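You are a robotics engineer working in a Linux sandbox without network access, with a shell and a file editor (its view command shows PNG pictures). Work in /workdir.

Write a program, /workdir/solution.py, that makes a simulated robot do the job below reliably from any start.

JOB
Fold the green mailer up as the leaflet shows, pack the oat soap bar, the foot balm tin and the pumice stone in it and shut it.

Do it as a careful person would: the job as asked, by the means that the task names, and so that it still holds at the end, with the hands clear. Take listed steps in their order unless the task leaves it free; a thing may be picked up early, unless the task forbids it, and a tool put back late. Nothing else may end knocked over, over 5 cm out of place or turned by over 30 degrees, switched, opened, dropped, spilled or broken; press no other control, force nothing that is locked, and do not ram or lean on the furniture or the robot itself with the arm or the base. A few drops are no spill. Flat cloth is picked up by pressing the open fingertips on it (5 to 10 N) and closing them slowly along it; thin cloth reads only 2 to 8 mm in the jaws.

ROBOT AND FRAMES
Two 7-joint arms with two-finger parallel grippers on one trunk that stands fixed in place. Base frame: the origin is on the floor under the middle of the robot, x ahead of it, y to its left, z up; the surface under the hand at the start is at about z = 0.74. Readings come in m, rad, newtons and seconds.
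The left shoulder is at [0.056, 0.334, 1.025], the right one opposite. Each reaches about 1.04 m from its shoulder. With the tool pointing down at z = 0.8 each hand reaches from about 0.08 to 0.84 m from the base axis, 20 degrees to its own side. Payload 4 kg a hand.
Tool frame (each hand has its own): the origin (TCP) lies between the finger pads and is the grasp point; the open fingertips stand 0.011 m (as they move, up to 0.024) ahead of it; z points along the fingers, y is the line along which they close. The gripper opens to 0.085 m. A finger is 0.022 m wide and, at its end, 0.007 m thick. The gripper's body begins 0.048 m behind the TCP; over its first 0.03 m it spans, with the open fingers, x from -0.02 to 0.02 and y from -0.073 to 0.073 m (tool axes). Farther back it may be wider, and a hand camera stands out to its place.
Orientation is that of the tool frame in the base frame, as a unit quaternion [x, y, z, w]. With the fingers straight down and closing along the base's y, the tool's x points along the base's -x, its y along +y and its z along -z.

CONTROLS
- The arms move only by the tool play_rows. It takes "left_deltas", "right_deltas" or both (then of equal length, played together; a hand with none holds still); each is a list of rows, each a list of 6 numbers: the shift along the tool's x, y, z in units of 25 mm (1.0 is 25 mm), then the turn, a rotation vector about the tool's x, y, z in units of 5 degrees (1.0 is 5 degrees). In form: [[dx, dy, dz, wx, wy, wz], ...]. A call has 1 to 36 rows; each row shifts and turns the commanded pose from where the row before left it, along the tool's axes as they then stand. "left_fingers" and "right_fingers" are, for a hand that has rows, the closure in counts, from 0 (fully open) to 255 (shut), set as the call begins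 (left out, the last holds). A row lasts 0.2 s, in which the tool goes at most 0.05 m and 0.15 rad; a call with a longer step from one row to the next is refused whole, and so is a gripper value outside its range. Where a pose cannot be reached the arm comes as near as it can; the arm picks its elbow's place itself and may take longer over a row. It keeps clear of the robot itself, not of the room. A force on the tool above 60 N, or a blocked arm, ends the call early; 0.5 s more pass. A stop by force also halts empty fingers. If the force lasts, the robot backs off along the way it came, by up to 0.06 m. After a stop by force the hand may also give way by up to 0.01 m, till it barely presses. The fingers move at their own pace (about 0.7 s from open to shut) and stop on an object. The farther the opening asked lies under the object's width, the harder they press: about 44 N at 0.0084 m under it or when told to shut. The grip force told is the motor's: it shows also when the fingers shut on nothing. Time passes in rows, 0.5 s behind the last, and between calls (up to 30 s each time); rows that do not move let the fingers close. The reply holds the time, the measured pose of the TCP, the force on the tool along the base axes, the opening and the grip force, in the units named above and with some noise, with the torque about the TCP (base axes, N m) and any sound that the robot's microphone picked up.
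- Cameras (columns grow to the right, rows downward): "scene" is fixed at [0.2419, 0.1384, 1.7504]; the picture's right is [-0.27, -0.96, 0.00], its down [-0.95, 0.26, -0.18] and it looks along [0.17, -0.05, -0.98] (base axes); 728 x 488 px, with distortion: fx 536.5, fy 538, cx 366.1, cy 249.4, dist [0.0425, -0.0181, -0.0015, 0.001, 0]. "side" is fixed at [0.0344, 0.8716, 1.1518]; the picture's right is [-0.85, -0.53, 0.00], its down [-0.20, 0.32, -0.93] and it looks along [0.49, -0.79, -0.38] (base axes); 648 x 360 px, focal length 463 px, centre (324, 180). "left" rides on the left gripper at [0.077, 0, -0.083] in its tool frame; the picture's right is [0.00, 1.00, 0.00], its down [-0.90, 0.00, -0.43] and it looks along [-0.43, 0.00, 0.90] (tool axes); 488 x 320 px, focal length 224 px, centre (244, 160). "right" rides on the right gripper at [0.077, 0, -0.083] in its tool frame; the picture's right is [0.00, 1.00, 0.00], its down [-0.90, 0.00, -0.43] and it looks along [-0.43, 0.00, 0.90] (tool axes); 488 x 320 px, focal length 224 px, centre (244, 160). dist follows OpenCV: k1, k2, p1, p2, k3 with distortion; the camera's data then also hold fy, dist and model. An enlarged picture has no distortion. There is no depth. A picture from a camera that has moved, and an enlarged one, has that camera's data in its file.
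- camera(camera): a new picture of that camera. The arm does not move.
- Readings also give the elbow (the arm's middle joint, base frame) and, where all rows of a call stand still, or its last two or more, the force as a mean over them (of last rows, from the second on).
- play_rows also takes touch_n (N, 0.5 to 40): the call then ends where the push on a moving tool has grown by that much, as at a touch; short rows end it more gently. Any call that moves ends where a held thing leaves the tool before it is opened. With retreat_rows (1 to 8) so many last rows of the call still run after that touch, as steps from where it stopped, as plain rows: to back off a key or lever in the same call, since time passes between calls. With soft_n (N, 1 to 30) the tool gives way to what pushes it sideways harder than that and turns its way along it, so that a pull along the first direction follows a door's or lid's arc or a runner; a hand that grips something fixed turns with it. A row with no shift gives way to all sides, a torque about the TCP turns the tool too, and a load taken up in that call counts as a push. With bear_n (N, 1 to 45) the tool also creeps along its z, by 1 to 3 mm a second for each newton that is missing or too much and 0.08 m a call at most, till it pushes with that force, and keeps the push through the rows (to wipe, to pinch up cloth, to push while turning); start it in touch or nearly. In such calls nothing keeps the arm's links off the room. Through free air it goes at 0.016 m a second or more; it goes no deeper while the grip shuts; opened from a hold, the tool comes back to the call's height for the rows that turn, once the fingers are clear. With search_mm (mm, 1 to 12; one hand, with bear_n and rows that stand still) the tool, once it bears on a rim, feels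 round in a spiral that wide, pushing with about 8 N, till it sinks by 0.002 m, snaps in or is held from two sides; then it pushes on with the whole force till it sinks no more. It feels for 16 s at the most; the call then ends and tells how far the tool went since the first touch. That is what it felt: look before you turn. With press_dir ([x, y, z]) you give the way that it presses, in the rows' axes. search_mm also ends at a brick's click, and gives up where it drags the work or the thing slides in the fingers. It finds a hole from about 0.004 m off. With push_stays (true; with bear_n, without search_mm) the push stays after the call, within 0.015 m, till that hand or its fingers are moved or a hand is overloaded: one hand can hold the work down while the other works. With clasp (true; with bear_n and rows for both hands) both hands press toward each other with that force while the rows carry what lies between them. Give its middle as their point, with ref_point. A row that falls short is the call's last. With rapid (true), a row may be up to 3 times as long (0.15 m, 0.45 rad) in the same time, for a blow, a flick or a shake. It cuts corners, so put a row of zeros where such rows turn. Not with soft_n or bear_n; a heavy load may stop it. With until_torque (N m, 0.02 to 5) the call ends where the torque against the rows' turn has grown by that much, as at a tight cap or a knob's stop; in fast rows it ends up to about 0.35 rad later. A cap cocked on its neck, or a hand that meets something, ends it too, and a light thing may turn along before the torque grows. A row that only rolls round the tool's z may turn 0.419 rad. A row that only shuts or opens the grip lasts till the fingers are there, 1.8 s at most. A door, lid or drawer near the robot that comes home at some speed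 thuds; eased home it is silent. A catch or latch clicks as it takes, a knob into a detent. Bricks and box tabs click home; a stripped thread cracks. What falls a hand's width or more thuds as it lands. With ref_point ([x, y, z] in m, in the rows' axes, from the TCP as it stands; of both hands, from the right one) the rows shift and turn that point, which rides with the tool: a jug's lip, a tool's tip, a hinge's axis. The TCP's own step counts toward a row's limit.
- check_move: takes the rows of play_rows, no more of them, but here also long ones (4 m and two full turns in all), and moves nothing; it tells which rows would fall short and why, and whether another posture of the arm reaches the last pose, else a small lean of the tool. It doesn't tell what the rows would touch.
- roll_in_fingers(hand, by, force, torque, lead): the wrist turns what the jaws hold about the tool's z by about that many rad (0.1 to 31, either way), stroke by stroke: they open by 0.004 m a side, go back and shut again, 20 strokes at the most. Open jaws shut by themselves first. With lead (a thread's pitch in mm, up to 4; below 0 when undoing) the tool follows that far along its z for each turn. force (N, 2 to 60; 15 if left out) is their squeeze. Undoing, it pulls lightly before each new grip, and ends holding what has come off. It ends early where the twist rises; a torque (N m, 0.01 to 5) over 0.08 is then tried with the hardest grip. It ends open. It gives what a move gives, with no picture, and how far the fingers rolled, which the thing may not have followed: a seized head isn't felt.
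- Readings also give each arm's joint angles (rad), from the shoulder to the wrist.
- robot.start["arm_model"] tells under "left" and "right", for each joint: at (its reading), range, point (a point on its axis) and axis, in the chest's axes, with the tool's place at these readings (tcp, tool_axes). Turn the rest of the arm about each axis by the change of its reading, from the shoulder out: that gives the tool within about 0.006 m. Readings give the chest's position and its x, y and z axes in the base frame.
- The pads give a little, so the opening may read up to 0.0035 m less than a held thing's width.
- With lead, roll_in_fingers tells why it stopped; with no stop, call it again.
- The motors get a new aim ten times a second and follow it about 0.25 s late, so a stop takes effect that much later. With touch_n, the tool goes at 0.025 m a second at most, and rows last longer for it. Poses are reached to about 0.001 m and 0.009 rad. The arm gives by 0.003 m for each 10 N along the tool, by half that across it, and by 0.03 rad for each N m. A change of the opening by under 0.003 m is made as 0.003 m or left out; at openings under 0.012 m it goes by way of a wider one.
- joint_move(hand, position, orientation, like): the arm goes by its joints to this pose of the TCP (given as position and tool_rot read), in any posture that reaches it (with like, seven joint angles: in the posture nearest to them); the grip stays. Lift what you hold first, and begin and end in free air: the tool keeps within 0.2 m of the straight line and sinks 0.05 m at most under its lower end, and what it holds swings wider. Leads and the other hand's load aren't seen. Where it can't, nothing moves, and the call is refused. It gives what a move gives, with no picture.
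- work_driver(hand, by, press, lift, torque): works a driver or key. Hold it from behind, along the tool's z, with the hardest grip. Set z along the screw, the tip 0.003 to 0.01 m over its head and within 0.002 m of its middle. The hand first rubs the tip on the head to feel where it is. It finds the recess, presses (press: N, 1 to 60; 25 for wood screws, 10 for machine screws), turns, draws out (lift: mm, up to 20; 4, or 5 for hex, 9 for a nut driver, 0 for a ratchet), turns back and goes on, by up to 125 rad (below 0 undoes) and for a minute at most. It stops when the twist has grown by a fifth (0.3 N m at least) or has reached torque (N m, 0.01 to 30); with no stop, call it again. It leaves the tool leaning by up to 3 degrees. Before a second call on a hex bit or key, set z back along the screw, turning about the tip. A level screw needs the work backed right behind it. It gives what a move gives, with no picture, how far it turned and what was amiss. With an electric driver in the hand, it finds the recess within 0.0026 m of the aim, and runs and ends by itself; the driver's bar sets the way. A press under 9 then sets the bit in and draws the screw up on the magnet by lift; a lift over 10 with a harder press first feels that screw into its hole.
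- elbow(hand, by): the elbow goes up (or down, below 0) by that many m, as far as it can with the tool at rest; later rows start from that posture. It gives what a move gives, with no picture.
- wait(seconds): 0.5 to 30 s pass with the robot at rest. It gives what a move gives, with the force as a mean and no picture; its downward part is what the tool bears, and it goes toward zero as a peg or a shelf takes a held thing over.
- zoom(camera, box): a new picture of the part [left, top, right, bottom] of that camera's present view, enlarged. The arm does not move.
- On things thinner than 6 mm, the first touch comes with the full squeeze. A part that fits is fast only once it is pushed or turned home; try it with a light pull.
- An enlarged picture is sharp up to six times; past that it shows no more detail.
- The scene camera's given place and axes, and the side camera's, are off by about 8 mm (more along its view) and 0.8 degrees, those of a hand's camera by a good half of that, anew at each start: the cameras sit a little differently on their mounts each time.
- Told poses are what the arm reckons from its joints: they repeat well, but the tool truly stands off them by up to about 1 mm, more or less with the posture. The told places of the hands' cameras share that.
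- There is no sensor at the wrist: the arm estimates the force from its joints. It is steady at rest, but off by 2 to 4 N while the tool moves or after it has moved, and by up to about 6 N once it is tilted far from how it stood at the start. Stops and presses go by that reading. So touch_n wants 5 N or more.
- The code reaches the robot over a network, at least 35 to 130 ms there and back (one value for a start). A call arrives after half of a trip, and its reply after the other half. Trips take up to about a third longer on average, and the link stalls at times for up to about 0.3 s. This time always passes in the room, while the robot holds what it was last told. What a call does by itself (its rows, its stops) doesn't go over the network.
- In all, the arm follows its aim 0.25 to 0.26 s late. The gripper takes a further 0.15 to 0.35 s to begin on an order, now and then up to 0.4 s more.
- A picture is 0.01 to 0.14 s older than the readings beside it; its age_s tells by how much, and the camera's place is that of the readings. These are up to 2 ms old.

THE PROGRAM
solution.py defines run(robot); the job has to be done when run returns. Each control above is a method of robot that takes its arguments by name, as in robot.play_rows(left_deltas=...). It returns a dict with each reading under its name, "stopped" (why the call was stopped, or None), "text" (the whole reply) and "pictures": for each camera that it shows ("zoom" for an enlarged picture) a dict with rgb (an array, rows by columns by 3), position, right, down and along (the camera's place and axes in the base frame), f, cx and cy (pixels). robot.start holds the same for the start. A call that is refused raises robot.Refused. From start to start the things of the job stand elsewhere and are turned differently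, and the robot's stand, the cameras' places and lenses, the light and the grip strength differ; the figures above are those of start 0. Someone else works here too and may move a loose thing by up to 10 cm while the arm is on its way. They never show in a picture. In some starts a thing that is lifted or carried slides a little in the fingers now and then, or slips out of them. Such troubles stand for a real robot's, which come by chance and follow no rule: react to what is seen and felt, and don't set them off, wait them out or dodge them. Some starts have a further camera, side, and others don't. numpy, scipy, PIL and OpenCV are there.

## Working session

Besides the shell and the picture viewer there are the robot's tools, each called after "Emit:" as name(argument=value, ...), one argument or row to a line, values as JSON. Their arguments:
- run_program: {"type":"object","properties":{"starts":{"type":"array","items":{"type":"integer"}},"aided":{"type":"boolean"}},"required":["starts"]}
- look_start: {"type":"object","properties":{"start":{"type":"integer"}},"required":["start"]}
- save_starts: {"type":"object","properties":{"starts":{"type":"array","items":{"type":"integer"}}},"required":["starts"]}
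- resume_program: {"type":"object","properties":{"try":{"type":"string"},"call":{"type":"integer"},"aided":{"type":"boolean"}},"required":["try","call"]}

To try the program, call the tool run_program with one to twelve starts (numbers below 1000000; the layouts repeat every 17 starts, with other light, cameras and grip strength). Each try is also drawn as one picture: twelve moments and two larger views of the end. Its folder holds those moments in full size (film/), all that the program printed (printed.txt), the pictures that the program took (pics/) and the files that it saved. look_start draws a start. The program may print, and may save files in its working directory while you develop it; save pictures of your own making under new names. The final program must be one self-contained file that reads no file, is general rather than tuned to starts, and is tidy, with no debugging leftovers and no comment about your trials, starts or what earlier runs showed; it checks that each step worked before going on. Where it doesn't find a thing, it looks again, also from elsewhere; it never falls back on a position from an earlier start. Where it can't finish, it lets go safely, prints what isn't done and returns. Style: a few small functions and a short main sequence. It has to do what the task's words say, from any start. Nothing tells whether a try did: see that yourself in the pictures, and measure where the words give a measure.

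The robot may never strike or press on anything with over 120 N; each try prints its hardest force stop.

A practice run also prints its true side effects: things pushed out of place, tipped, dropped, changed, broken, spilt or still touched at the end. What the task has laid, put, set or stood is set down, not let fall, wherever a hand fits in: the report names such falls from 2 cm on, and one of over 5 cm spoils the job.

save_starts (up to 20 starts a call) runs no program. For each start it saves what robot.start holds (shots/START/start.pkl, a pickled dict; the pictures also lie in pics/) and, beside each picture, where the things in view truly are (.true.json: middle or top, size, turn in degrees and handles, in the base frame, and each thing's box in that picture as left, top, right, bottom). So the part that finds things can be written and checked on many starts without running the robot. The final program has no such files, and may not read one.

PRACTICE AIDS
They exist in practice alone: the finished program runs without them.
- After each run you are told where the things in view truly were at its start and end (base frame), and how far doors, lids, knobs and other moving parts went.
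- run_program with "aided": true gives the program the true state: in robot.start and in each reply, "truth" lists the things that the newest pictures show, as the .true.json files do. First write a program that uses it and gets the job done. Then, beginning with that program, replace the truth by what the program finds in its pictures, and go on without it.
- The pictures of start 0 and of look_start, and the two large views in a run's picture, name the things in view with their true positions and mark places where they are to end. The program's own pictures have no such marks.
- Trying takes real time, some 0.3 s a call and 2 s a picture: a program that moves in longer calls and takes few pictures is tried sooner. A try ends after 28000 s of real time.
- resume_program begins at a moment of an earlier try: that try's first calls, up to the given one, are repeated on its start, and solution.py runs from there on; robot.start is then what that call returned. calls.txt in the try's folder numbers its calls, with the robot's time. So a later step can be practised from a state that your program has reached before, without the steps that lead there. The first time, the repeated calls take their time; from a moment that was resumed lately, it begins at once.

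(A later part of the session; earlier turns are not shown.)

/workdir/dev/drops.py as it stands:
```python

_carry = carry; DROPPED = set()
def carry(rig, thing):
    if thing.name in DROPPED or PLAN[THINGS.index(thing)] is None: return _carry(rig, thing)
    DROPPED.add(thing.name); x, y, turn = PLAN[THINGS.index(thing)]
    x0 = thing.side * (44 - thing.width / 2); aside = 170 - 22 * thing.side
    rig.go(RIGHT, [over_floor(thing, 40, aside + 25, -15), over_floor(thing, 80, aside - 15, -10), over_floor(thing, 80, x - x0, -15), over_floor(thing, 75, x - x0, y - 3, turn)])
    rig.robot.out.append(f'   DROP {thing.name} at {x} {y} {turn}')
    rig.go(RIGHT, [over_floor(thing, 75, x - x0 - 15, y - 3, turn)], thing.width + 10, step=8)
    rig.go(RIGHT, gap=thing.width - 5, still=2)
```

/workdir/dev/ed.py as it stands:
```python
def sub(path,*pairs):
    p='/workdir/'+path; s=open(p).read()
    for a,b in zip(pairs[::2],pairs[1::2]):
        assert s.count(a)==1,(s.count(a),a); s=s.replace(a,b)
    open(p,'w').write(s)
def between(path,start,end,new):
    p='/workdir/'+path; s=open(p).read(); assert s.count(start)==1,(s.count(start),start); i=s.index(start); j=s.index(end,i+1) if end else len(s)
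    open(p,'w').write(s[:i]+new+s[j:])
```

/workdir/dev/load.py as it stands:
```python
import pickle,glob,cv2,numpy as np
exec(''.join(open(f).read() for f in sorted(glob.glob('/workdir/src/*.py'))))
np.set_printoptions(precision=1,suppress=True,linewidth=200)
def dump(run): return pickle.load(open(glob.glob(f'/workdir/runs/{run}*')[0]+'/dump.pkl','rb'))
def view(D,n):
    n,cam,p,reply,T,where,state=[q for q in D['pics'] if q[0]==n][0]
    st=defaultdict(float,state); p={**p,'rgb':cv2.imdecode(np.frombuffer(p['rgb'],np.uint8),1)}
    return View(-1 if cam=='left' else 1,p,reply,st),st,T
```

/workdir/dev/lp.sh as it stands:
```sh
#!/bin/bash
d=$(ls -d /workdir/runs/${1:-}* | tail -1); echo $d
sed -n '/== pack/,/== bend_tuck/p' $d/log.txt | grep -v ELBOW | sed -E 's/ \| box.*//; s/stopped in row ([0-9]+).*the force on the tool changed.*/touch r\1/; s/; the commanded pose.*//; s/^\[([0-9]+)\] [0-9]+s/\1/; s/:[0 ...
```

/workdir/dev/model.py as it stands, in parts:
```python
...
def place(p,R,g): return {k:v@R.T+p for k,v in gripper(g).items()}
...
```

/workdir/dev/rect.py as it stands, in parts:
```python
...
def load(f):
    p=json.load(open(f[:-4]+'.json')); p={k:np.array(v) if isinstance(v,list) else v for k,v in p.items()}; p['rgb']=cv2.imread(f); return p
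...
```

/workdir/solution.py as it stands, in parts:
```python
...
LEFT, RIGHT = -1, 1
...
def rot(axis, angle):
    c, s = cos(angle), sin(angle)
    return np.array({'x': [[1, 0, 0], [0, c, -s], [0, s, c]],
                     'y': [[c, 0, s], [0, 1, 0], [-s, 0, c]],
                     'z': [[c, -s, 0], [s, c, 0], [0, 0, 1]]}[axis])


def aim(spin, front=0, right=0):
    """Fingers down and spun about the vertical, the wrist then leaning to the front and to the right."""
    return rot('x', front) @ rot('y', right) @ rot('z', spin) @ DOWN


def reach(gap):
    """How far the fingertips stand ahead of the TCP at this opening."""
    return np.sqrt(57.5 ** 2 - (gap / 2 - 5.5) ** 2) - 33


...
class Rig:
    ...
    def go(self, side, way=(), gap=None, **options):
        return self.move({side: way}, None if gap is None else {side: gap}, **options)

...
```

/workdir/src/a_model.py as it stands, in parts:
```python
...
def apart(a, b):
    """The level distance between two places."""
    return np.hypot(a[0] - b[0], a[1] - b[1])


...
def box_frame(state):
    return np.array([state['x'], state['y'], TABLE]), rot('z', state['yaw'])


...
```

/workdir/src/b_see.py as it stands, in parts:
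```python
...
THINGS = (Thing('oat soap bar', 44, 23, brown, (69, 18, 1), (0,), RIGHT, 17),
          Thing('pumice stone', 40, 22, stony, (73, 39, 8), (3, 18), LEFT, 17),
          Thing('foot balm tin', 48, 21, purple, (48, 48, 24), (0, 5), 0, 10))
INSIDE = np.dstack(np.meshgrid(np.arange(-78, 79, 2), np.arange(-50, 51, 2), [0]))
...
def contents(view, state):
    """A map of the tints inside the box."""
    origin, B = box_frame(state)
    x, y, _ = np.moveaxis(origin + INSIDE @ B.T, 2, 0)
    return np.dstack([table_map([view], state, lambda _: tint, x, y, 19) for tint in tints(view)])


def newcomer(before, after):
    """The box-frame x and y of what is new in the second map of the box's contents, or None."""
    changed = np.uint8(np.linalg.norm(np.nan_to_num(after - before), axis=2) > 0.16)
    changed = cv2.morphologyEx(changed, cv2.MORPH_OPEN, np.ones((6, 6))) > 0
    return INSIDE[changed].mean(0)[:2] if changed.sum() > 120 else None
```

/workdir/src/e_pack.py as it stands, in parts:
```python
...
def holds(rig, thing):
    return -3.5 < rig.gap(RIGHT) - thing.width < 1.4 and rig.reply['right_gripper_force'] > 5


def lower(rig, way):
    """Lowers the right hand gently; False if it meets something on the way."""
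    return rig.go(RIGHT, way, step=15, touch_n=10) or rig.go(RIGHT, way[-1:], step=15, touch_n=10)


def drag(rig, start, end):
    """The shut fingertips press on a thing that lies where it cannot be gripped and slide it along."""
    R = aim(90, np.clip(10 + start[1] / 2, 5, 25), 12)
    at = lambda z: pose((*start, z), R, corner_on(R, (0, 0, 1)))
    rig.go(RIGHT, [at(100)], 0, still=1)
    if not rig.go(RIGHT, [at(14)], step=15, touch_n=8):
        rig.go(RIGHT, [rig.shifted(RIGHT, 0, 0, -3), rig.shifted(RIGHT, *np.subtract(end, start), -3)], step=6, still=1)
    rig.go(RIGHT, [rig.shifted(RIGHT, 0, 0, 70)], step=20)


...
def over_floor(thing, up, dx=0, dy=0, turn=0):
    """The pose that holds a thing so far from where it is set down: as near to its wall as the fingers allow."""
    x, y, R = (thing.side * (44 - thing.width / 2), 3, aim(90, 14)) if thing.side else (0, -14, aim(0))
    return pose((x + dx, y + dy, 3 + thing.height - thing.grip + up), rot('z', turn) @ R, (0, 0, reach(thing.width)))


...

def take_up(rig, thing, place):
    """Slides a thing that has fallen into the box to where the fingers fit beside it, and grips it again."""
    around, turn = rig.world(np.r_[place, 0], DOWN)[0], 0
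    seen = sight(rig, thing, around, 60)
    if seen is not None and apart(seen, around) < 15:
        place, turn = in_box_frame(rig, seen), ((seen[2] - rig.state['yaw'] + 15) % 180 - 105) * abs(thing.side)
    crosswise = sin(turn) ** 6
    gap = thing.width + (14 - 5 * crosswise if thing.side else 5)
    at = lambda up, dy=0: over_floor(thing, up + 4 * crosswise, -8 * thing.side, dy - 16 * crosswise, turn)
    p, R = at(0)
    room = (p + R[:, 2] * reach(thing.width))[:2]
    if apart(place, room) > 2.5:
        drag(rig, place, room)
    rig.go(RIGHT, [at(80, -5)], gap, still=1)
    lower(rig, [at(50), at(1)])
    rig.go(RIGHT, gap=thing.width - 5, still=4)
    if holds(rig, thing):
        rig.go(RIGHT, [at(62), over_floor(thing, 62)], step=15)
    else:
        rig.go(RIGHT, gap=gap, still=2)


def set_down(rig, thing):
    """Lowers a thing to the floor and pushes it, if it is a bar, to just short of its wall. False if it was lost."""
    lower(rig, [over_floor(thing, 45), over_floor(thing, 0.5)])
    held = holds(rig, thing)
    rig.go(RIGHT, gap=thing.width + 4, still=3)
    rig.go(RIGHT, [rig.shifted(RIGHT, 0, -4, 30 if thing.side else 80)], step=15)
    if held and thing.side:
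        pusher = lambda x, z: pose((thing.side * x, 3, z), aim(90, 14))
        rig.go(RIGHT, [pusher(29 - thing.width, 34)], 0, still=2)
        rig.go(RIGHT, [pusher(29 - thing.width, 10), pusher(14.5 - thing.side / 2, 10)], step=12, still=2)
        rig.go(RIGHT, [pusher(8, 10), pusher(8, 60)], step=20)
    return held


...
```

```bash
cd /workdir && dev/lp.sh | grep -v -e ' pick ' -e ' locate ' -e look_in -e ' stow ' -e ' carry '
```

```text
/workdir/runs/071_start135
== pack
   FIND[191] oat soap bar [330. -54.  83.] true [331. -55. 755.] -97.0 tilt0
   FIND[193] oat soap bar [331. -53.  83.] true [331. -55. 755.] -97.0 tilt0
195 lower [261,-131,14] F[-1,-1,0] g62/0
   FIND[196] oat soap bar [331. -53.  83.] true [331. -55. 755.] -97.0 tilt0
   DROP oat soap bar at 35 -8 70
   NEW[204] [24.7 -8.1] oat [23, -8, 15]y163t0
   FIND[205] oat soap bar [453.3 187.6  73. ] true [452. 187. 755.] 73.0 tilt0
206 drag [16,-2,102] F[-1,-1,2] g0/34
207 drag [17,-2,27] F[0,1,2] g0/33
    > touch r6
208 drag [10,-4,27] F[4,0,5] g0/33
209 drag [9,-5,94] F[-1,-1,2] g0/33
210 take_up [14,-15,94] F[0,-1,2] g55/0
211 lower [13,-9,23] F[-2,1,4] g55/0
    > touch r7
212 lower [14,-9,23] F[-2,0,3] g55/0
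    > touch r1
213 take_up [13,-9,22] F[-2,0,3] g43/16
214 take_up [22,3,70] F[-1,1,0] g43/15
215 lower [22,3,22] F[0,-1,2] g43/15
    > touch r5
216 lower [22,3,22] F[0,-1,2] g43/15
    > touch r1
217 set_down [22,3,23] F[-1,-1,1] g48/0
218 set_down [23,-2,53] F[-2,-1,0] g48/0
219 set_down [-14,3,33] F[0,1,1] g0/33
220 set_down [14,3,9] F[-1,-1,0] g0/33
221 set_down [8,3,60] F[2,1,1] g0/33
   NEW[224] [52.2  1.9] oat [50, 1, 15]y88t0
   FIND[228] pumice stone [484. -74.  82.] true [486. -74. 755.] -97.0 tilt0
   FIND[230] pumice stone [486. -73.  83.] true [486. -74. 755.] -97.0 tilt0
232 lower [282,22,11] F[0,2,0] g58/0
   FIND[233] pumice stone [486. -74.  82.] true [486. -74. 755.] -97.0 tilt0
   DROP pumice stone at -20 -8 -50
   NEW[241] [-30.6  -8.6] oat [50, 1, 15]y88t0 pumi[-34, -10, 14]y39t0
   FIND[242] pumice stone None true [449. 244. 754.] -50.0 tilt0
243 drag [-36,-4,101] F[0,-1,2] g0/32
244 drag [-35,-4,26] F[-1,-1,4] g0/32
    > touch r6
245 drag [-22,6,26] F[-3,-1,5] g0/32
246 drag [-21,6,94] F[-1,-1,1] g0/32
247 take_up [-16,-3,90] F[-1,0,0] g54/0
248 lower [-18,3,27] F[1,-2,3] g54/0
    > touch r7
249 lower [-17,3,27] F[-1,0,5] g54/0
    > touch r2
250 take_up [-17,3,27] F[-1,0,8] g35/2
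251 take_up [-17,2,30] F[-1,0,2] g54/0
   NEW[254] [-16.2   2.1] oat [50, 0, 15]y88t0 pumi[-19, -1, 14]y39t0
   FIND[255] pumice stone None true [460. 229. 754.] -50.0 tilt0
256 take_up [-16,-3,90] F[0,0,0] g54/0
257 lower [-16,2,27] F[1,-1,3] g54/0
    > touch r7
258 lower [-19,2,27] F[0,-2,2] g54/0
    > touch r2
259 take_up [-20,3,27] F[-1,-2,6] g35/1
260 take_up [-20,2,30] F[-1,-1,0] g54/0
   NEW[263] [-18.2   3.4] oat [50, 0, 15]y88t0 pumi[-21, 1, 14]y39t0
   FIND[264] pumice stone None true [462. 231. 754.] -50.0 tilt0
265 take_up [-16,-2,90] F[1,1,1] g54/0
266 lower [-17,3,27] F[3,-1,3] g54/0
    > touch r7
267 lower [-16,2,27] F[1,1,4] g54/0
    > touch r2
268 take_up [-18,2,27] F[2,2,7] g36/1
269 take_up [-18,1,30] F[2,1,2] g54/0
   NEW[272] [-13.8   2.7] oat [50, -1, 15]y88t0 pumi[-17, 0, 14]y40t0
   FIND[273] pumice stone None true [461. 227. 754.] -49.0 tilt0
274 take_up [-16,-3,90] F[0,0,0] g54/0
275 lower [-16,3,27] F[0,0,4] g54/0
    > touch r7
276 lower [-17,2,27] F[1,-1,4] g54/0
    > touch r2
277 take_up [-18,3,27] F[-2,0,6] g35/2
278 take_up [-18,2,30] F[0,1,1] g54/0
   NEW[281] [-6.9  3.1] oat [54, -1, 15]y86t0 pumi[-9, 1, 14]y40t0
   FIND[285] foot balm tin [408. -65.   0.] true [408. -65. 754.] -97.0 tilt0
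   FIND[287] foot balm tin [409. -64.   0.] true [408. -65. 754.] -97.0 tilt0
289 lower [275,-54,21] F[0,-1,0] g66/0
   FIND[290] foot balm tin [409. -63.   0.] true [408. -65. 754.] -97.0 tilt0
   DROP foot balm tin at 45 -10 0
   NEW[298] [ 20.  -21.7] oat [54, -1, 14]y86t0 pumi[-9, 2, 14]y40t0 foot[21, -28, 33]y150t31
   FIND[299] foot balm tin [437.6 190.2   0. ] true [433. 189. 773.] -119.0 tilt31
300 drag [14,-20,101] F[-3,1,2] g0/32
301 drag [13,-20,39] F[-3,-1,3] g0/31
    > touch r6
302 drag [-5,-11,36] F[0,-1,1] g0/32
303 drag [-4,-11,107] F[-1,-1,0] g0/31
304 take_up [2,-19,95] F[-2,1,0] g53/0
305 lower [0,-13,45] F[-2,0,2] g53/0
    > touch r6
306 lower [1,-13,45] F[-1,0,3] g53/1
    > touch r1
307 take_up [1,-13,43] F[-1,1,2] g43/0
308 take_up [2,-13,45] F[-1,0,1] g53/0
   NEW[311] [ 20.1 -23.3] oat [58, -1, 15]y90t0 pumi[-11, 3, 14]y39t0 foot[20, -29, 26]y143t45
   FIND[312] foot balm tin [437.1 191.    0. ] true [433. 188. 766.] -126.0 tilt45
313 drag [14,-19,101] F[0,0,2] g0/32
314 drag [11,-20,37] F[-2,0,1] g0/31
    > touch r6
315 drag [-5,-11,33] F[0,0,1] g0/31
316 drag [-6,-11,104] F[0,0,1] g0/32
317 take_up [2,-19,94] F[-1,1,0] g54/0
318 lower [1,-14,45] F[-3,0,2] g54/0
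    > touch r6
319 lower [1,-13,44] F[-2,0,1] g54/0
    > touch r2
320 take_up [2,-14,43] F[-2,-1,0] g44/0
321 take_up [2,-14,45] F[-3,1,0] g53/0
   NEW[324] [ 18.5 -23. ] oat [58, 0, 15]y90t0 pumi[-11, 4, 14]y40t0 foot[21, -28, 26]y145t45
   FIND[325] foot balm tin [437.4 190.6   0. ] true [434. 188. 766.] -124.0 tilt45
326 drag [14,-20,102] F[0,0,4] g0/29
327 drag [12,-19,37] F[-2,1,2] g0/29
    > touch r6
328 drag [-5,-11,34] F[-1,0,1] g0/29
329 drag [-5,-11,105] F[-1,1,1] g0/29
330 take_up [1,-19,95] F[0,2,0] g53/0
331 lower [1,-14,45] F[-1,0,2] g53/0
    > touch r6
332 lower [1,-14,45] F[0,0,2] g53/0
    > touch r1
333 take_up [2,-14,42] F[0,0,1] g43/0
334 take_up [2,-14,44] F[0,3,2] g53/0
   NEW[337] [ 20.1 -23. ] oat [58, 0, 15]y90t0 pumi[-11, 3, 14]y40t0 foot[21, -28, 26]y145t45
   FIND[338] foot balm tin [437.3 191.1   0. ] true [434. 188. 766.] -124.0 tilt45
339 drag [13,-20,101] F[0,1,2] g0/31
340 drag [12,-19,38] F[-2,-1,3] g0/32
    > touch r6
341 drag [-5,-10,35] F[0,1,0] g0/31
342 drag [-6,-11,105] F[1,-1,1] g0/31
343 take_up [0,-19,94] F[0,2,0] g54/0
344 lower [1,-14,45] F[-1,1,2] g54/0
    > touch r6
345 lower [1,-14,45] F[-2,1,1] g54/0
    > touch r1
346 take_up [1,-15,43] F[-2,0,-1] g43/0
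347 take_up [1,-15,45] F[-2,1,0] g53/0
   NEW[350] [ 21.8 -22.2] oat [58, 0, 15]y90t0 pumi[-12, 3, 14]y40t0 foot[21, -28, 26]y145t45
DONE
```

```bash
cd /workdir && python3 - <<'E'
exec(open('dev/ed.py').read())
between('src/b_see.py','def newcomer(',None,'''def newcomer(before, after):
    """The box-frame x and y of what is new in the second map of the box's contents, and its length's turn from y."""
    changed = np.uint8(np.linalg.norm(np.nan_to_num(after - before), axis=2) > 0.16)
    points = INSIDE[cv2.morphologyEx(changed, cv2.MORPH_OPEN, np.ones((6, 6))) > 0][:, :2]
    if len(points) < 120:
        return None
    (xx, xy), (_, yy) = np.cov(points.T)
    return np.r_[points.mean(0), np.degrees(np.arctan2(-2 * xy, yy - xx)) / 2]
''')
E
cat > dev/newc2.py <<'E'
import sys
exec(open('/workdir/dev/load.py').read())
E=defaultdict(list)
for d in sorted(sum((glob.glob(f'/workdir/runs/{a}*') for a in sys.argv[1:]),[])):
    try: D=pickle.load(open(d+'/dump.pkl','rb'))
    except Exception: continue
    P=[q for q in D['pics'] if q[5].startswith('look_in')]; maps=[]; o=''
    for q in P:
        v,st,T=view(D,q[0]); b=T['green mailer']; org,B=box_frame(st)
        ins=[th for th in THINGS if abs((B.T@(np.array(T[th.name]['centre'])*1000-org))[0])<80]
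        m=contents(v,st); maps.append((len(ins),m))
        bs=[k for c,k in maps if c==len(ins)-1]
        if not bs: continue
        th=ins[-1]; t=T[th.name]; c=B.T@(np.array(t['centre'])*1000-org); f=newcomer(bs[-1],m); y=(t['yaw']-st['yaw'])%180-90
        if f is None: print(d[-12:],q[0],None); continue
        e=np.r_[f[:2]-c[:2],((f[2]-y+90)%180-90)*abs(th.side)]
        if abs(y)>15 and th.side: print(d[-12:],q[0],th.name[:4],c[:2],round(y),'err',e)
        elif t['tilt']<5: E[th.name].append(e)
for k,e in E.items(): print(k,len(e),np.mean(e,0),np.std(e,0),np.abs(e).max(0))
E
python3 dev/newc2.py 049 064 068 069 070 071
```

```text
068_start143 206 oat  [37.3 19.3] 79 err [2.3 2.2 5.1]
068_start143 218 oat  [27.3 20.3] 79 err [2.  2.3 4.9]
068_start143 230 oat  [17.3 22.3] 79 err [2.1 1.1 5.6]
068_start143 242 oat  [ 8.3 24.3] 80 err [1.9 0.5 6. ]
068_start143 254 oat  [-2.7 24.3] 81 err [2.7 0.8 4. ]
070_start135 204 oat  [23.3 -7.4] 69 err [  2.8   0.8 -11.7]
071_start135 204 oat  [22.3 -8.4] 73 err [  2.4   0.3 -14.1]
071_start135 241 pumi [-34.7 -11. ] -50 err [4.1 2.4 1.6]
071_start135 254 pumi [-19.7  -0.1] -50 err [3.5 2.2 0.9]
071_start135 263 pumi [-21.6   1.9] -50 err [3.4 1.4 1.4]
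071_start135 272 pumi [-17.6   0.9] -49 err [3.8 1.8 0.6]
071_start135 281 pumi [-9.6  1.9] -49 err [2.8 1.2 2.6]
oat soap bar 27 [ 3.   1.4 -1.1] [0.7 1.5 1.7] [4.6 5.1 4.9]
pumice stone 26 [2.2 3.5 3.3] [0.8 1.7 2.9] [3.8 6.5 8.7]
foot balm tin 26 [1.6 0.9 0. ] [1.1 1.7 0. ] [3.4 4.  0. ]
```

```bash
cd /workdir && python3 - <<'E'
exec(open('dev/ed.py').read())
sub('src/b_see.py',"np.r_[points.mean(0), np","np.r_[points.mean(0) - (2.5, 1.5), np",'''    """The box-frame x and y of what is new in the second map of the box's contents, and its length's turn from y."""''',
'''    """The box-frame x and y of what is new in the second map of the box's contents, less what its sides add when
    seen aslant, and the turn of its length from y; or None."""''')
between('src/e_pack.py','def take_up(','def set_down(','''def take_up(rig, thing, place):
    """Slides a thing that has fallen into the box to where the fingers fit beside it, and grips it again."""
    turn = np.clip((place[2] + 97) % 180 - 97, -92, 78) * abs(thing.side)
    crosswise = np.clip((abs(turn) - 55) / 35, 0, 1)
    gap = thing.width + (14 - 5 * crosswise if thing.side else 5)
    at = lambda up, dy=0: over_floor(thing, up + abs(turn) ** 0.5 / 2, -8 * thing.side, dy - 13 * crosswise, turn)
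    p, R = at(0)
    room = p + R[:, 2] * reach(thing.width)
    if apart(place, room) > 2.5:
        drag(rig, place[:2], room[:2])
    rig.go(RIGHT, [at(80, -5)], gap, still=1)
    lower(rig, [at(50), at(1)])
    rig.go(RIGHT, gap=thing.width - 5, still=4)
    if holds(rig, thing):
        rig.go(RIGHT, [at(62), over_floor(thing, 62)], step=15)
    else:
        rig.go(RIGHT, gap=gap, still=2)


''')
sub('src/e_pack.py',"up + abs(turn) ** 0.5 / 2,","up + min(abs(turn) / 8, 4),")
E
python3 dev/mk.py resume 068_start135 pack pack && cat dev/drops.py >> solution.py && echo 'PLAN=[(35,-8,70),(-20,-8,-50),(45,-10,0)]' >> solution.py
```

```text
068_start135 call 184
```

Emit:
resume_program(
  try="068_start135",
  call=184,
  aided=true,
)

```text
start 135: the program ran to its end; ended at 549 s after 167 calls; force stops 0; side effects: gift mailer lid is still touched; gift mailer left dust is still touched; gift pumice was dropped, not set down; foot balm tin was let fall 3 cm into its place; pumice stone was let fall 7 cm into its place; picture: runs/072_start135/film.png
truly, at the start (base frame, m): green mailer middle [0.405, 0.209, 0.741], turned -48.0 degrees; oat soap bar middle [0.331, -0.055, 0.755], turned -97.0 degrees; green mailer inside top [0.408, 0.212, 0.743], turned -48.0 degrees; foot balm tin middle [0.408, -0.065, 0.754], turned -97.0 degrees; pumice stone middle [0.486, -0.074, 0.755], turned -97.0 degrees; green mailer lid middle [0.528, 0.318, 0.741], turned to -0.0 degrees (shut 90.0, open 0.0); green mailer tuck flap middle [0.586, 0.37, 0.741], turned to -0.0 degrees (shut 90.0, open 0.0); green mailer left lid wing middle [0.463, 0.392, 0.741], turned to 0.0 degrees (shut 90.0, open 0.0); green mailer back wall middle [0.467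, 0.265, 0.741], turned to -0.0 degrees (shut 90.0, open 0.0); green mailer right lid wing middle [0.593, 0.245, 0.741], turned to 0.0 degrees (shut 90.0, open 0.0); green mailer left back ear middle [0.394, 0.345, 0.741], turned to 0.0 degrees (shut 90.0, open 0.0); green mailer right back ear middle [0.538, 0.182, 0.741], turned to 0.0 degrees (shut 90.0, open 0.0); gift tray middle [0.408, -0.065, 0.746], turned -97.0 degrees; green mailer left outer wall middle [0.327, 0.297, 0.741], turned to -0.0 degrees (shut 90.0, open 0.0); green mailer right outer wall middle [0.483, 0.121, 0.741], turned to -0.0 degrees (shut 90.0, open 0.0); green mailer left wall top middle [0.305, 0.322, 0.741], turned to 0.0 degrees (shut 90.0, open 0.0)
truly, at the end (base frame, m): green mailer middle [0.466, 0.216, 0.742], turned -89.0 degrees; oat soap bar middle [0.463, 0.165, 0.755], turned 2.0 degrees; green mailer inside top [0.47, 0.216, 0.743], turned -89.0 degrees; foot balm tin middle [0.425, 0.216, 0.766], turned -107.0 degrees; pumice stone middle [0.47, 0.235, 0.754], turned -57.0 degrees; green mailer left lid wing middle [0.519, 0.315, 0.853], turned to 0.2 degrees (shut 90.0, open 0.0); green mailer lid middle [0.52, 0.217, 0.852], turned to 0.4 degrees (shut 90.0, open 0.0); green mailer tuck flap middle [0.52, 0.217, 0.93], turned to 1.2 degrees (shut 90.0, open 0.0); green mailer left wall top middle [0.464, 0.301, 0.799], turned to 92.7 degrees (shut 90.0, open 0.0); green mailer left inner wall middle [0.464, 0.297, 0.771], turned to 86.6 degrees (shut 90.0, open 0.0); green mailer left outer wall middle [0.464, 0.304, 0.771], turned to 89.5 degrees (shut 90.0, open 0.0); green mailer back wall middle [0.52, 0.217, 0.771], turned to 89.6 degrees (shut 90.0, open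 0.0); green mailer right lid wing middle [0.522, 0.118, 0.853], turned to 0.0 degrees (shut 90.0, open 0.0); green mailer front wall middle [0.412, 0.215, 0.77], turned to 89.5 degrees (shut 90.0, open 0.0); green mailer right wall top middle [0.467, 0.13, 0.799], turned to 93.0 degrees (shut 90.0, open 0.0); green mailer right inner wall middle [0.467, 0.134, 0.771], turned to 86.3 degrees (shut 90.0, open 0.0)
truly, parts that move: green mailer lid turns from 90 (shut) to 0 (open) degrees: -0 at the start, -0.2 to 0.4 on the way, 0.4 at the end; green mailer tuck flap turns from 90 (shut) to 0 (open) degrees: -0 at the start, -0 to 1.3 on the way, 1.2 at the end; green mailer left lid wing turns from 90 (shut) to 0 (open) degrees: 0 at the start, -0.2 to 0.5 on the way, 0.2 at the end; green mailer back wall turns from 90 (shut) to 0 (open) degrees: -0 at the start, -0 to 90.3 on the way, 89.6 at the end; green mailer right lid wing turns from 90 (shut) to 0 (open) degrees: 0 at the start, 0 to 0 on the way, 0 at the end; green mailer left back ear turns from 90 (shut) to 0 (open) degrees: 0 at the start, 0 to 0 on the way, 0 at the end; green mailer right back ear turns from 90 (shut) to 0 (open) degrees: 0 at the start, 0 to 0 on the way, 0 at the end; green mailer left outer wall turns from 90 (shut) to 0 (open) degrees: -0 at the start, -0 to 89.5 on the way, 89.5 at the end
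DONE
```

```bash
cd /workdir && dev/lp.sh | grep -v -e ' pick ' -e ' locate ' -e look_in -e ' stow ' -e ' carry ' -e FIND -e set_down | head -70
```

```text
/workdir/runs/072_start135
== pack
195 lower [261,-131,13] F[-1,1,0] g62/0
   DROP oat soap bar at 35 -8 70
   NEW[204] [ 27.  -12.4  56.3] oat [25, -8, 15]y161t0
205 drag [22,-9,102] F[-2,-1,1] g0/33
206 drag [22,-8,27] F[1,1,3] g0/33
    > touch r6
207 drag [9,6,27] F[2,-2,7] g0/33
208 drag [9,6,94] F[-2,-1,1] g0/33
209 take_up [14,-2,95] F[0,-1,2] g58/0
210 lower [14,2,16] F[-1,-1,2] g58/0
211 take_up [14,2,13] F[-1,-1,3] g43/16
212 take_up [22,3,70] F[-2,0,-1] g43/15
213 lower [22,4,14] F[3,2,6] g43/16
   NEW[221] [49.2  8.1  4. ] oat [49, 9, 15]y92t0
229 lower [282,23,11] F[0,1,0] g58/0
   DROP pumice stone at -20 -8 -50
   NEW[238] [-33.5  -7.3 -52.1] oat [49, 9, 15]y92t0 pumi[-34, -7, 14]y37t0
239 drag [-39,-3,101] F[-1,0,0] g0/32
240 drag [-39,-2,26] F[0,0,3] g0/31
    > touch r6
241 drag [-23,8,26] F[0,0,6] g0/32
242 drag [-22,7,93] F[-1,0,2] g0/32
243 take_up [-17,-2,94] F[-1,1,0] g54/0
244 lower [-18,3,70] F[-1,-1,1] g54/0
    > touch r4
245 lower [-17,4,69] F[-1,-1,0] g54/0
    > touch r1
246 take_up [-16,3,66] F[-1,0,0] g35/0
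247 take_up [-17,3,69] F[-1,0,0] g54/0
   NEW[250] [-16.6   2.1 -64.4] oat [50, 8, 15]y92t0 pumi[-17, 2, 14]y37t0
251 drag [-22,10,103] F[-1,0,2] g0/31
252 drag [-21,9,27] F[-1,-2,1] g0/31
    > touch r6
253 drag [-21,9,27] F[-2,0,5] g0/31
254 drag [-20,6,95] F[0,-1,1] g0/31
255 take_up [-16,-6,94] F[1,-1,0] g53/0
256 lower [-19,-1,61] F[0,1,-1] g53/0
    > touch r5
257 lower [-21,0,49] F[1,1,1] g53/0
    > touch r3
258 take_up [-18,-1,46] F[-1,1,0] g35/0
259 take_up [-19,-1,49] F[-1,1,0] g53/0
   NEW[262] [-17.4  -2.5 -14.2] oat [50, 8, 15]y92t0 pumi[-16, 0, 14]y38t0
263 drag [-21,4,102] F[0,0,3] g0/33
264 drag [-21,3,27] F[0,1,2] g0/33
    > touch r6
265 drag [-21,6,27] F[-2,-1,6] g0/33
266 drag [-19,9,94] F[-2,-1,1] g0/32
267 take_up [-16,-3,92] F[-1,1,0] g54/0
268 lower [-16,2,27] F[1,-1,3] g54/0
    > touch r7
269 lower [-17,2,27] F[0,-1,4] g54/0
    > touch r1
270 take_up [-17,2,27] F[-3,1,5] g36/1
271 take_up [-17,1,29] F[-1,1,0] g54/0
   NEW[274] [-14.5  -0.8 -29.5] oat [55, 6, 15]y93t0 pumi[-9, 0, 14]y38t0
275 drag [-20,6,103] F[0,0,0] g0/33
276 drag [-20,5,27] F[2,0,2] g0/33
    > touch r6
277 drag [-21,8,27] F[3,-2,5] g0/32
278 drag [-20,10,93] F[-1,0,2] g0/33
279 take_up [-16,-3,94] F[0,0,2] g55/0
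280 lower [-19,6,26] F[1,-2,2] g55/0
    > touch r7
281 lower [-20,5,26] F[1,-1,2] g55/0
    > touch r1
282 take_up [-21,6,26] F[-3,-1,6] g35/2
283 take_up [-21,5,29] F[-2,0,0] g54/0
```

```bash
cd /workdir && python3 - <<'E'
exec(open('dev/ed.py').read())
sub('src/b_see.py',"""    points = INSIDE[cv2.morphologyEx(changed, cv2.MORPH_OPEN, np.ones((6, 6))) > 0][:, :2]
""","""    _, patch = cv2.connectedComponents(cv2.morphologyEx(changed, cv2.MORPH_OPEN, np.ones((8, 8))), connectivity=4)
    points = INSIDE[patch == 1 + np.bincount(patch.ravel(), minlength=2)[1:].argmax()][:, :2]
""")
sub('src/e_pack.py',"3, aim(90, 14)) if thing.side else (0, -14, aim(0))","3, aim(90 + turn, 14 - abs(turn) / 7)) if thing.side else (0, -14, aim(0))","rot('z', turn) @ R, (0, 0","R, (0, 0")
E
python3 dev/newc2.py 049 064 068 069 070 071 072; python3 dev/mk.py resume 068_start135 pack pack && cat dev/drops.py >> solution.py && echo 'PLAN=[(35,-12,-80),(-20,-8,-50),(45,-10,0)]' >> solution.py
```

```text
068_start143 206 oat  [37.3 19.3] 79 err [-0.2  0.7  5.1]
068_start143 218 oat  [27.3 20.3] 79 err [-0.5  0.8  4.9]
068_start143 230 oat  [17.3 22.3] 79 err [-0.4 -0.4  5.6]
068_start143 242 oat  [ 8.3 24.3] 80 err [-0.6 -1.   6. ]
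068_start143 254 oat  [-2.7 24.3] 81 err [ 0.2 -0.7  4. ]
070_start135 204 oat  [23.3 -7.4] 69 err [  0.   -0.7 -12.7]
071_start135 204 oat  [22.3 -8.4] 73 err [  0.1  -1.2 -15.3]
071_start135 241 pumi [-34.7 -11. ] -50 err [1.3 0.8 0.7]
071_start135 254 pumi [-19.7  -0.1] -50 err [1.1 1.  1.7]
071_start135 263 pumi [-21.6   1.9] -50 err [ 0.5 -0.5  1.3]
071_start135 272 pumi [-17.6   0.9] -49 err [1.4 0.4 0.7]
071_start135 281 pumi [-9.6  1.9] -49 err [ 0.6 -0.2  1.8]
072_start135 204 oat  [24.3 -8.4] 71 err [  1.1  -4.2 -21.3]
072_start135 238 pumi [-34.7  -8. ] -52 err [ 1.5  0.7 -0.6]
072_start135 250 pumi [-19.6   3.9] -52 err [ 1.1 -0.2 -0.4]
072_start135 262 pumi [-21.6   6.9] -51 err [ 2.5 -0.1 -3.2]
072_start135 274 pumi [-14.6   7.9] -51 err [1.  0.1 0.9]
072_start135 286 pumi [-14.6  10.9] -52 err [0.6 0.  2.6]
072_start135 303 None
oat soap bar 28 [ 0.5  0.1 -1. ] [0.6 1.5 1.7] [2.2 4.  5.3]
pumice stone 26 [0.1 1.9 2.6] [0.7 1.6 2. ] [1.9 5.5 7. ]
foot balm tin 26 [-0.8 -0.1  0. ] [1.1 1.4 0. ] [3.1 3.1 0. ]
068_start135 call 184
```

Emit:
resume_program(
  try="068_start135",
  call=184,
  aided=true,
)

```text
start 135: the program ran to its end; ended at 523 s after 150 calls; force stops 0; side effects: gift mailer lid is still touched; gift mailer left dust is still touched; foot balm tin was let fall 3 cm into its place; picture: runs/073_start135/film.png
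truly, at the start (base frame, m): green mailer middle [0.405, 0.209, 0.741], turned -48.0 degrees; oat soap bar middle [0.331, -0.055, 0.755], turned -97.0 degrees; green mailer inside top [0.408, 0.212, 0.743], turned -48.0 degrees; foot balm tin middle [0.408, -0.065, 0.754], turned -97.0 degrees; pumice stone middle [0.486, -0.074, 0.755], turned -97.0 degrees; green mailer lid middle [0.528, 0.318, 0.741], turned to -0.0 degrees (shut 90.0, open 0.0); green mailer tuck flap middle [0.586, 0.37, 0.741], turned to -0.0 degrees (shut 90.0, open 0.0); green mailer left lid wing middle [0.463, 0.392, 0.741], turned to 0.0 degrees (shut 90.0, open 0.0); green mailer back wall middle [0.467, 0.265, 0.741], turned to -0.0 degrees (shut 90.0, open 0.0); green mailer right lid wing middle [0.593, 0.245, 0.741], turned to 0.0 degrees (shut 90.0, open 0.0); green mailer left back ear middle [0.394, 0.345, 0.741], turned to 0.0 degrees (shut 90.0, open 0.0); green mailer right back ear middle [0.538, 0.182, 0.741], turned to 0.0 degrees (shut 90.0, open 0.0); gift tray middle [0.408, -0.065, 0.746], turned -97.0 degrees; green mailer left outer wall middle [0.327, 0.297, 0.741], turned to -0.0 degrees (shut 90.0, open 0.0); green mailer right outer wall middle [0.483, 0.121, 0.741], turned to -0.0 degrees (shut 90.0, open 0.0); green mailer left wall top middle [0.305, 0.322, 0.741], turned to 0.0 degrees (shut 90.0, open 0.0)
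truly, at the end (base frame, m): green mailer middle [0.464, 0.21, 0.742], turned -88.0 degrees; oat soap bar middle [0.463, 0.16, 0.755], turned 0.0 degrees; green mailer inside top [0.468, 0.211, 0.743], turned -88.0 degrees; foot balm tin middle [0.448, 0.215, 0.767], turned 93.0 degrees; pumice stone middle [0.456, 0.259, 0.754], turned 0.0 degrees; green mailer left lid wing middle [0.516, 0.31, 0.853], turned to 0.1 degrees (shut 90.0, open 0.0); green mailer lid middle [0.519, 0.212, 0.852], turned to -0.0 degrees (shut 90.0, open 0.0); green mailer tuck flap middle [0.52, 0.212, 0.93], turned to -1.4 degrees (shut 90.0, open 0.0); green mailer left wall top middle [0.462, 0.296, 0.799], turned to 92.7 degrees (shut 90.0, open 0.0); green mailer left inner wall middle [0.462, 0.292, 0.771], turned to 86.6 degrees (shut 90.0, open 0.0); green mailer left outer wall middle [0.461, 0.299, 0.771], turned to 89.5 degrees (shut 90.0, open 0.0); green mailer back wall middle [0.518, 0.212, 0.771], turned to 89.5 degrees (shut 90.0, open 0.0); green mailer right lid wing middle [0.522, 0.114, 0.853], turned to 0.0 degrees (shut 90.0, open 0.0); green mailer front wall middle [0.41, 0.209, 0.77], turned to 89.4 degrees (shut 90.0, open 0.0); green mailer left front ear middle [0.431, 0.295, 0.769], turned to 89.5 degrees (shut 90.0, open 0.0); green mailer right wall top middle [0.466, 0.125, 0.799], turned to 93.0 degrees (shut 90.0, open 0.0)
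truly, parts that move: green mailer lid turns from 90 (shut) to 0 (open) degrees: -0 at the start, -0.7 to 0.4 on the way, -0 at the end; green mailer tuck flap turns from 90 (shut) to 0 (open) degrees: -0 at the start, -1.5 to 1.3 on the way, -1.4 at the end; green mailer left lid wing turns from 90 (shut) to 0 (open) degrees: 0 at the start, -0.8 to 0.3 on the way, 0.1 at the end; green mailer back wall turns from 90 (shut) to 0 (open) degrees: -0 at the start, -0 to 90.3 on the way, 89.5 at the end; green mailer right lid wing turns from 90 (shut) to 0 (open) degrees: 0 at the start, 0 to 0 on the way, 0 at the end; green mailer left back ear turns from 90 (shut) to 0 (open) degrees: 0 at the start, 0 to 0 on the way, 0 at the end; green mailer right back ear turns from 90 (shut) to 0 (open) degrees: 0 at the start, 0 to 0 on the way, 0 at the end; green mailer left outer wall turns from 90 (shut) to 0 (open) degrees: -0 at the start, -0 to 89.5 on the way, 89.5 at the end
DONE
```

```bash
cd /workdir && dev/lp.sh | grep -v -e ' pick ' -e ' locate ' -e look_in -e ' stow ' -e ' carry ' -e FIND -e set_down | head -60
```

```text
/workdir/runs/073_start135
== pack
195 lower [261,-131,14] F[-1,-1,0] g62/0
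   DROP oat soap bar at 35 -12 -80
   NEW[204] [ 20.8 -17.5 -75. ] oat [21, -12, 15]y10t0
205 drag [15,-13,102] F[0,0,3] g0/33
206 drag [16,-13,27] F[2,1,4] g0/33
    > touch r6
207 drag [8,-2,27] F[1,-2,7] g0/32
208 drag [8,-1,93] F[-2,-1,1] g0/33
209 take_up [13,-9,95] F[-1,0,0] g55/0
210 lower [13,-6,24] F[-2,-1,3] g55/0
    > touch r7
211 lower [13,-4,23] F[-3,0,2] g55/0
    > touch r1
212 take_up [12,-4,24] F[-2,0,6] g39/2
213 take_up [12,-4,26] F[-3,-1,2] g55/0
   NEW[216] [ 16.6   0.3 -71.1] oat [17, -5, 15]y15t0
217 drag [11,9,103] F[-2,0,2] g0/33
218 drag [11,8,28] F[-1,0,3] g0/33
    > touch r6
219 drag [10,7,28] F[0,1,6] g0/33
220 drag [9,4,95] F[0,0,1] g0/33
221 take_up [15,-9,95] F[-1,0,1] g56/0
222 lower [14,-4,24] F[2,0,3] g56/0
    > touch r7
223 lower [14,-4,24] F[1,1,2] g56/0
    > touch r1
224 take_up [14,-3,22] F[0,1,3] g44/16
225 take_up [23,2,71] F[2,-2,0] g44/16
226 lower [23,3,28] F[0,0,1] g43/16
    > touch r5
227 lower [22,3,22] F[0,-2,1] g43/16
    > touch r2
   NEW[235] [ 43.1  -5.6 -30.4] oat [50, -1, 15]y88t0
243 lower [283,22,12] F[-2,2,0] g58/0
   DROP pumice stone at -20 -8 -50
   NEW[252] [-26.7  -7.5 -46.4] oat [50, -1, 15]y88t0 pumi[-27, -11, 14]y41t0
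253 drag [-32,-3,102] F[0,0,2] g0/31
254 drag [-31,-3,26] F[0,-1,3] g0/32
    > touch r6
255 drag [-22,4,26] F[-2,-2,7] g0/32
256 drag [-20,6,93] F[0,-1,1] g0/31
257 take_up [-16,-4,94] F[0,-1,1] g54/0
258 lower [-16,2,20] F[2,0,7] g54/2
259 take_up [-16,3,19] F[2,1,10] g40/20
260 take_up [-24,3,70] F[0,1,1] g40/20
261 lower [-23,4,18] F[-1,1,1] g40/19
    > touch r5
262 lower [-24,3,18] F[-2,0,1] g40/19
    > touch r1
   NEW[270] [-47.4   0.3   4. ] oat [51, -1, 15]y88t0 pumi[-46, -5, 14]y89t0
278 lower [272,-53,20] F[-1,1,1] g66/0
   DROP foot balm tin at 45 -10 0
   NEW[287] [17.5  5.6 -7.9] oat [51, -1, 15]y88t0 pumi[-46, -4, 14]y89t0 foot[31, -14, 50]y177t85
288 drag [11,15,103] F[-1,-1,1] g0/30
289 drag [12,14,18] F[-1,0,2] g0/30
290 drag [12,14,88] F[-1,-1,1] g0/30
291 take_up [-1,-20,95] F[0,1,1] g53/0
292 lower [-1,-14,45] F[-1,0,2] g54/0
```

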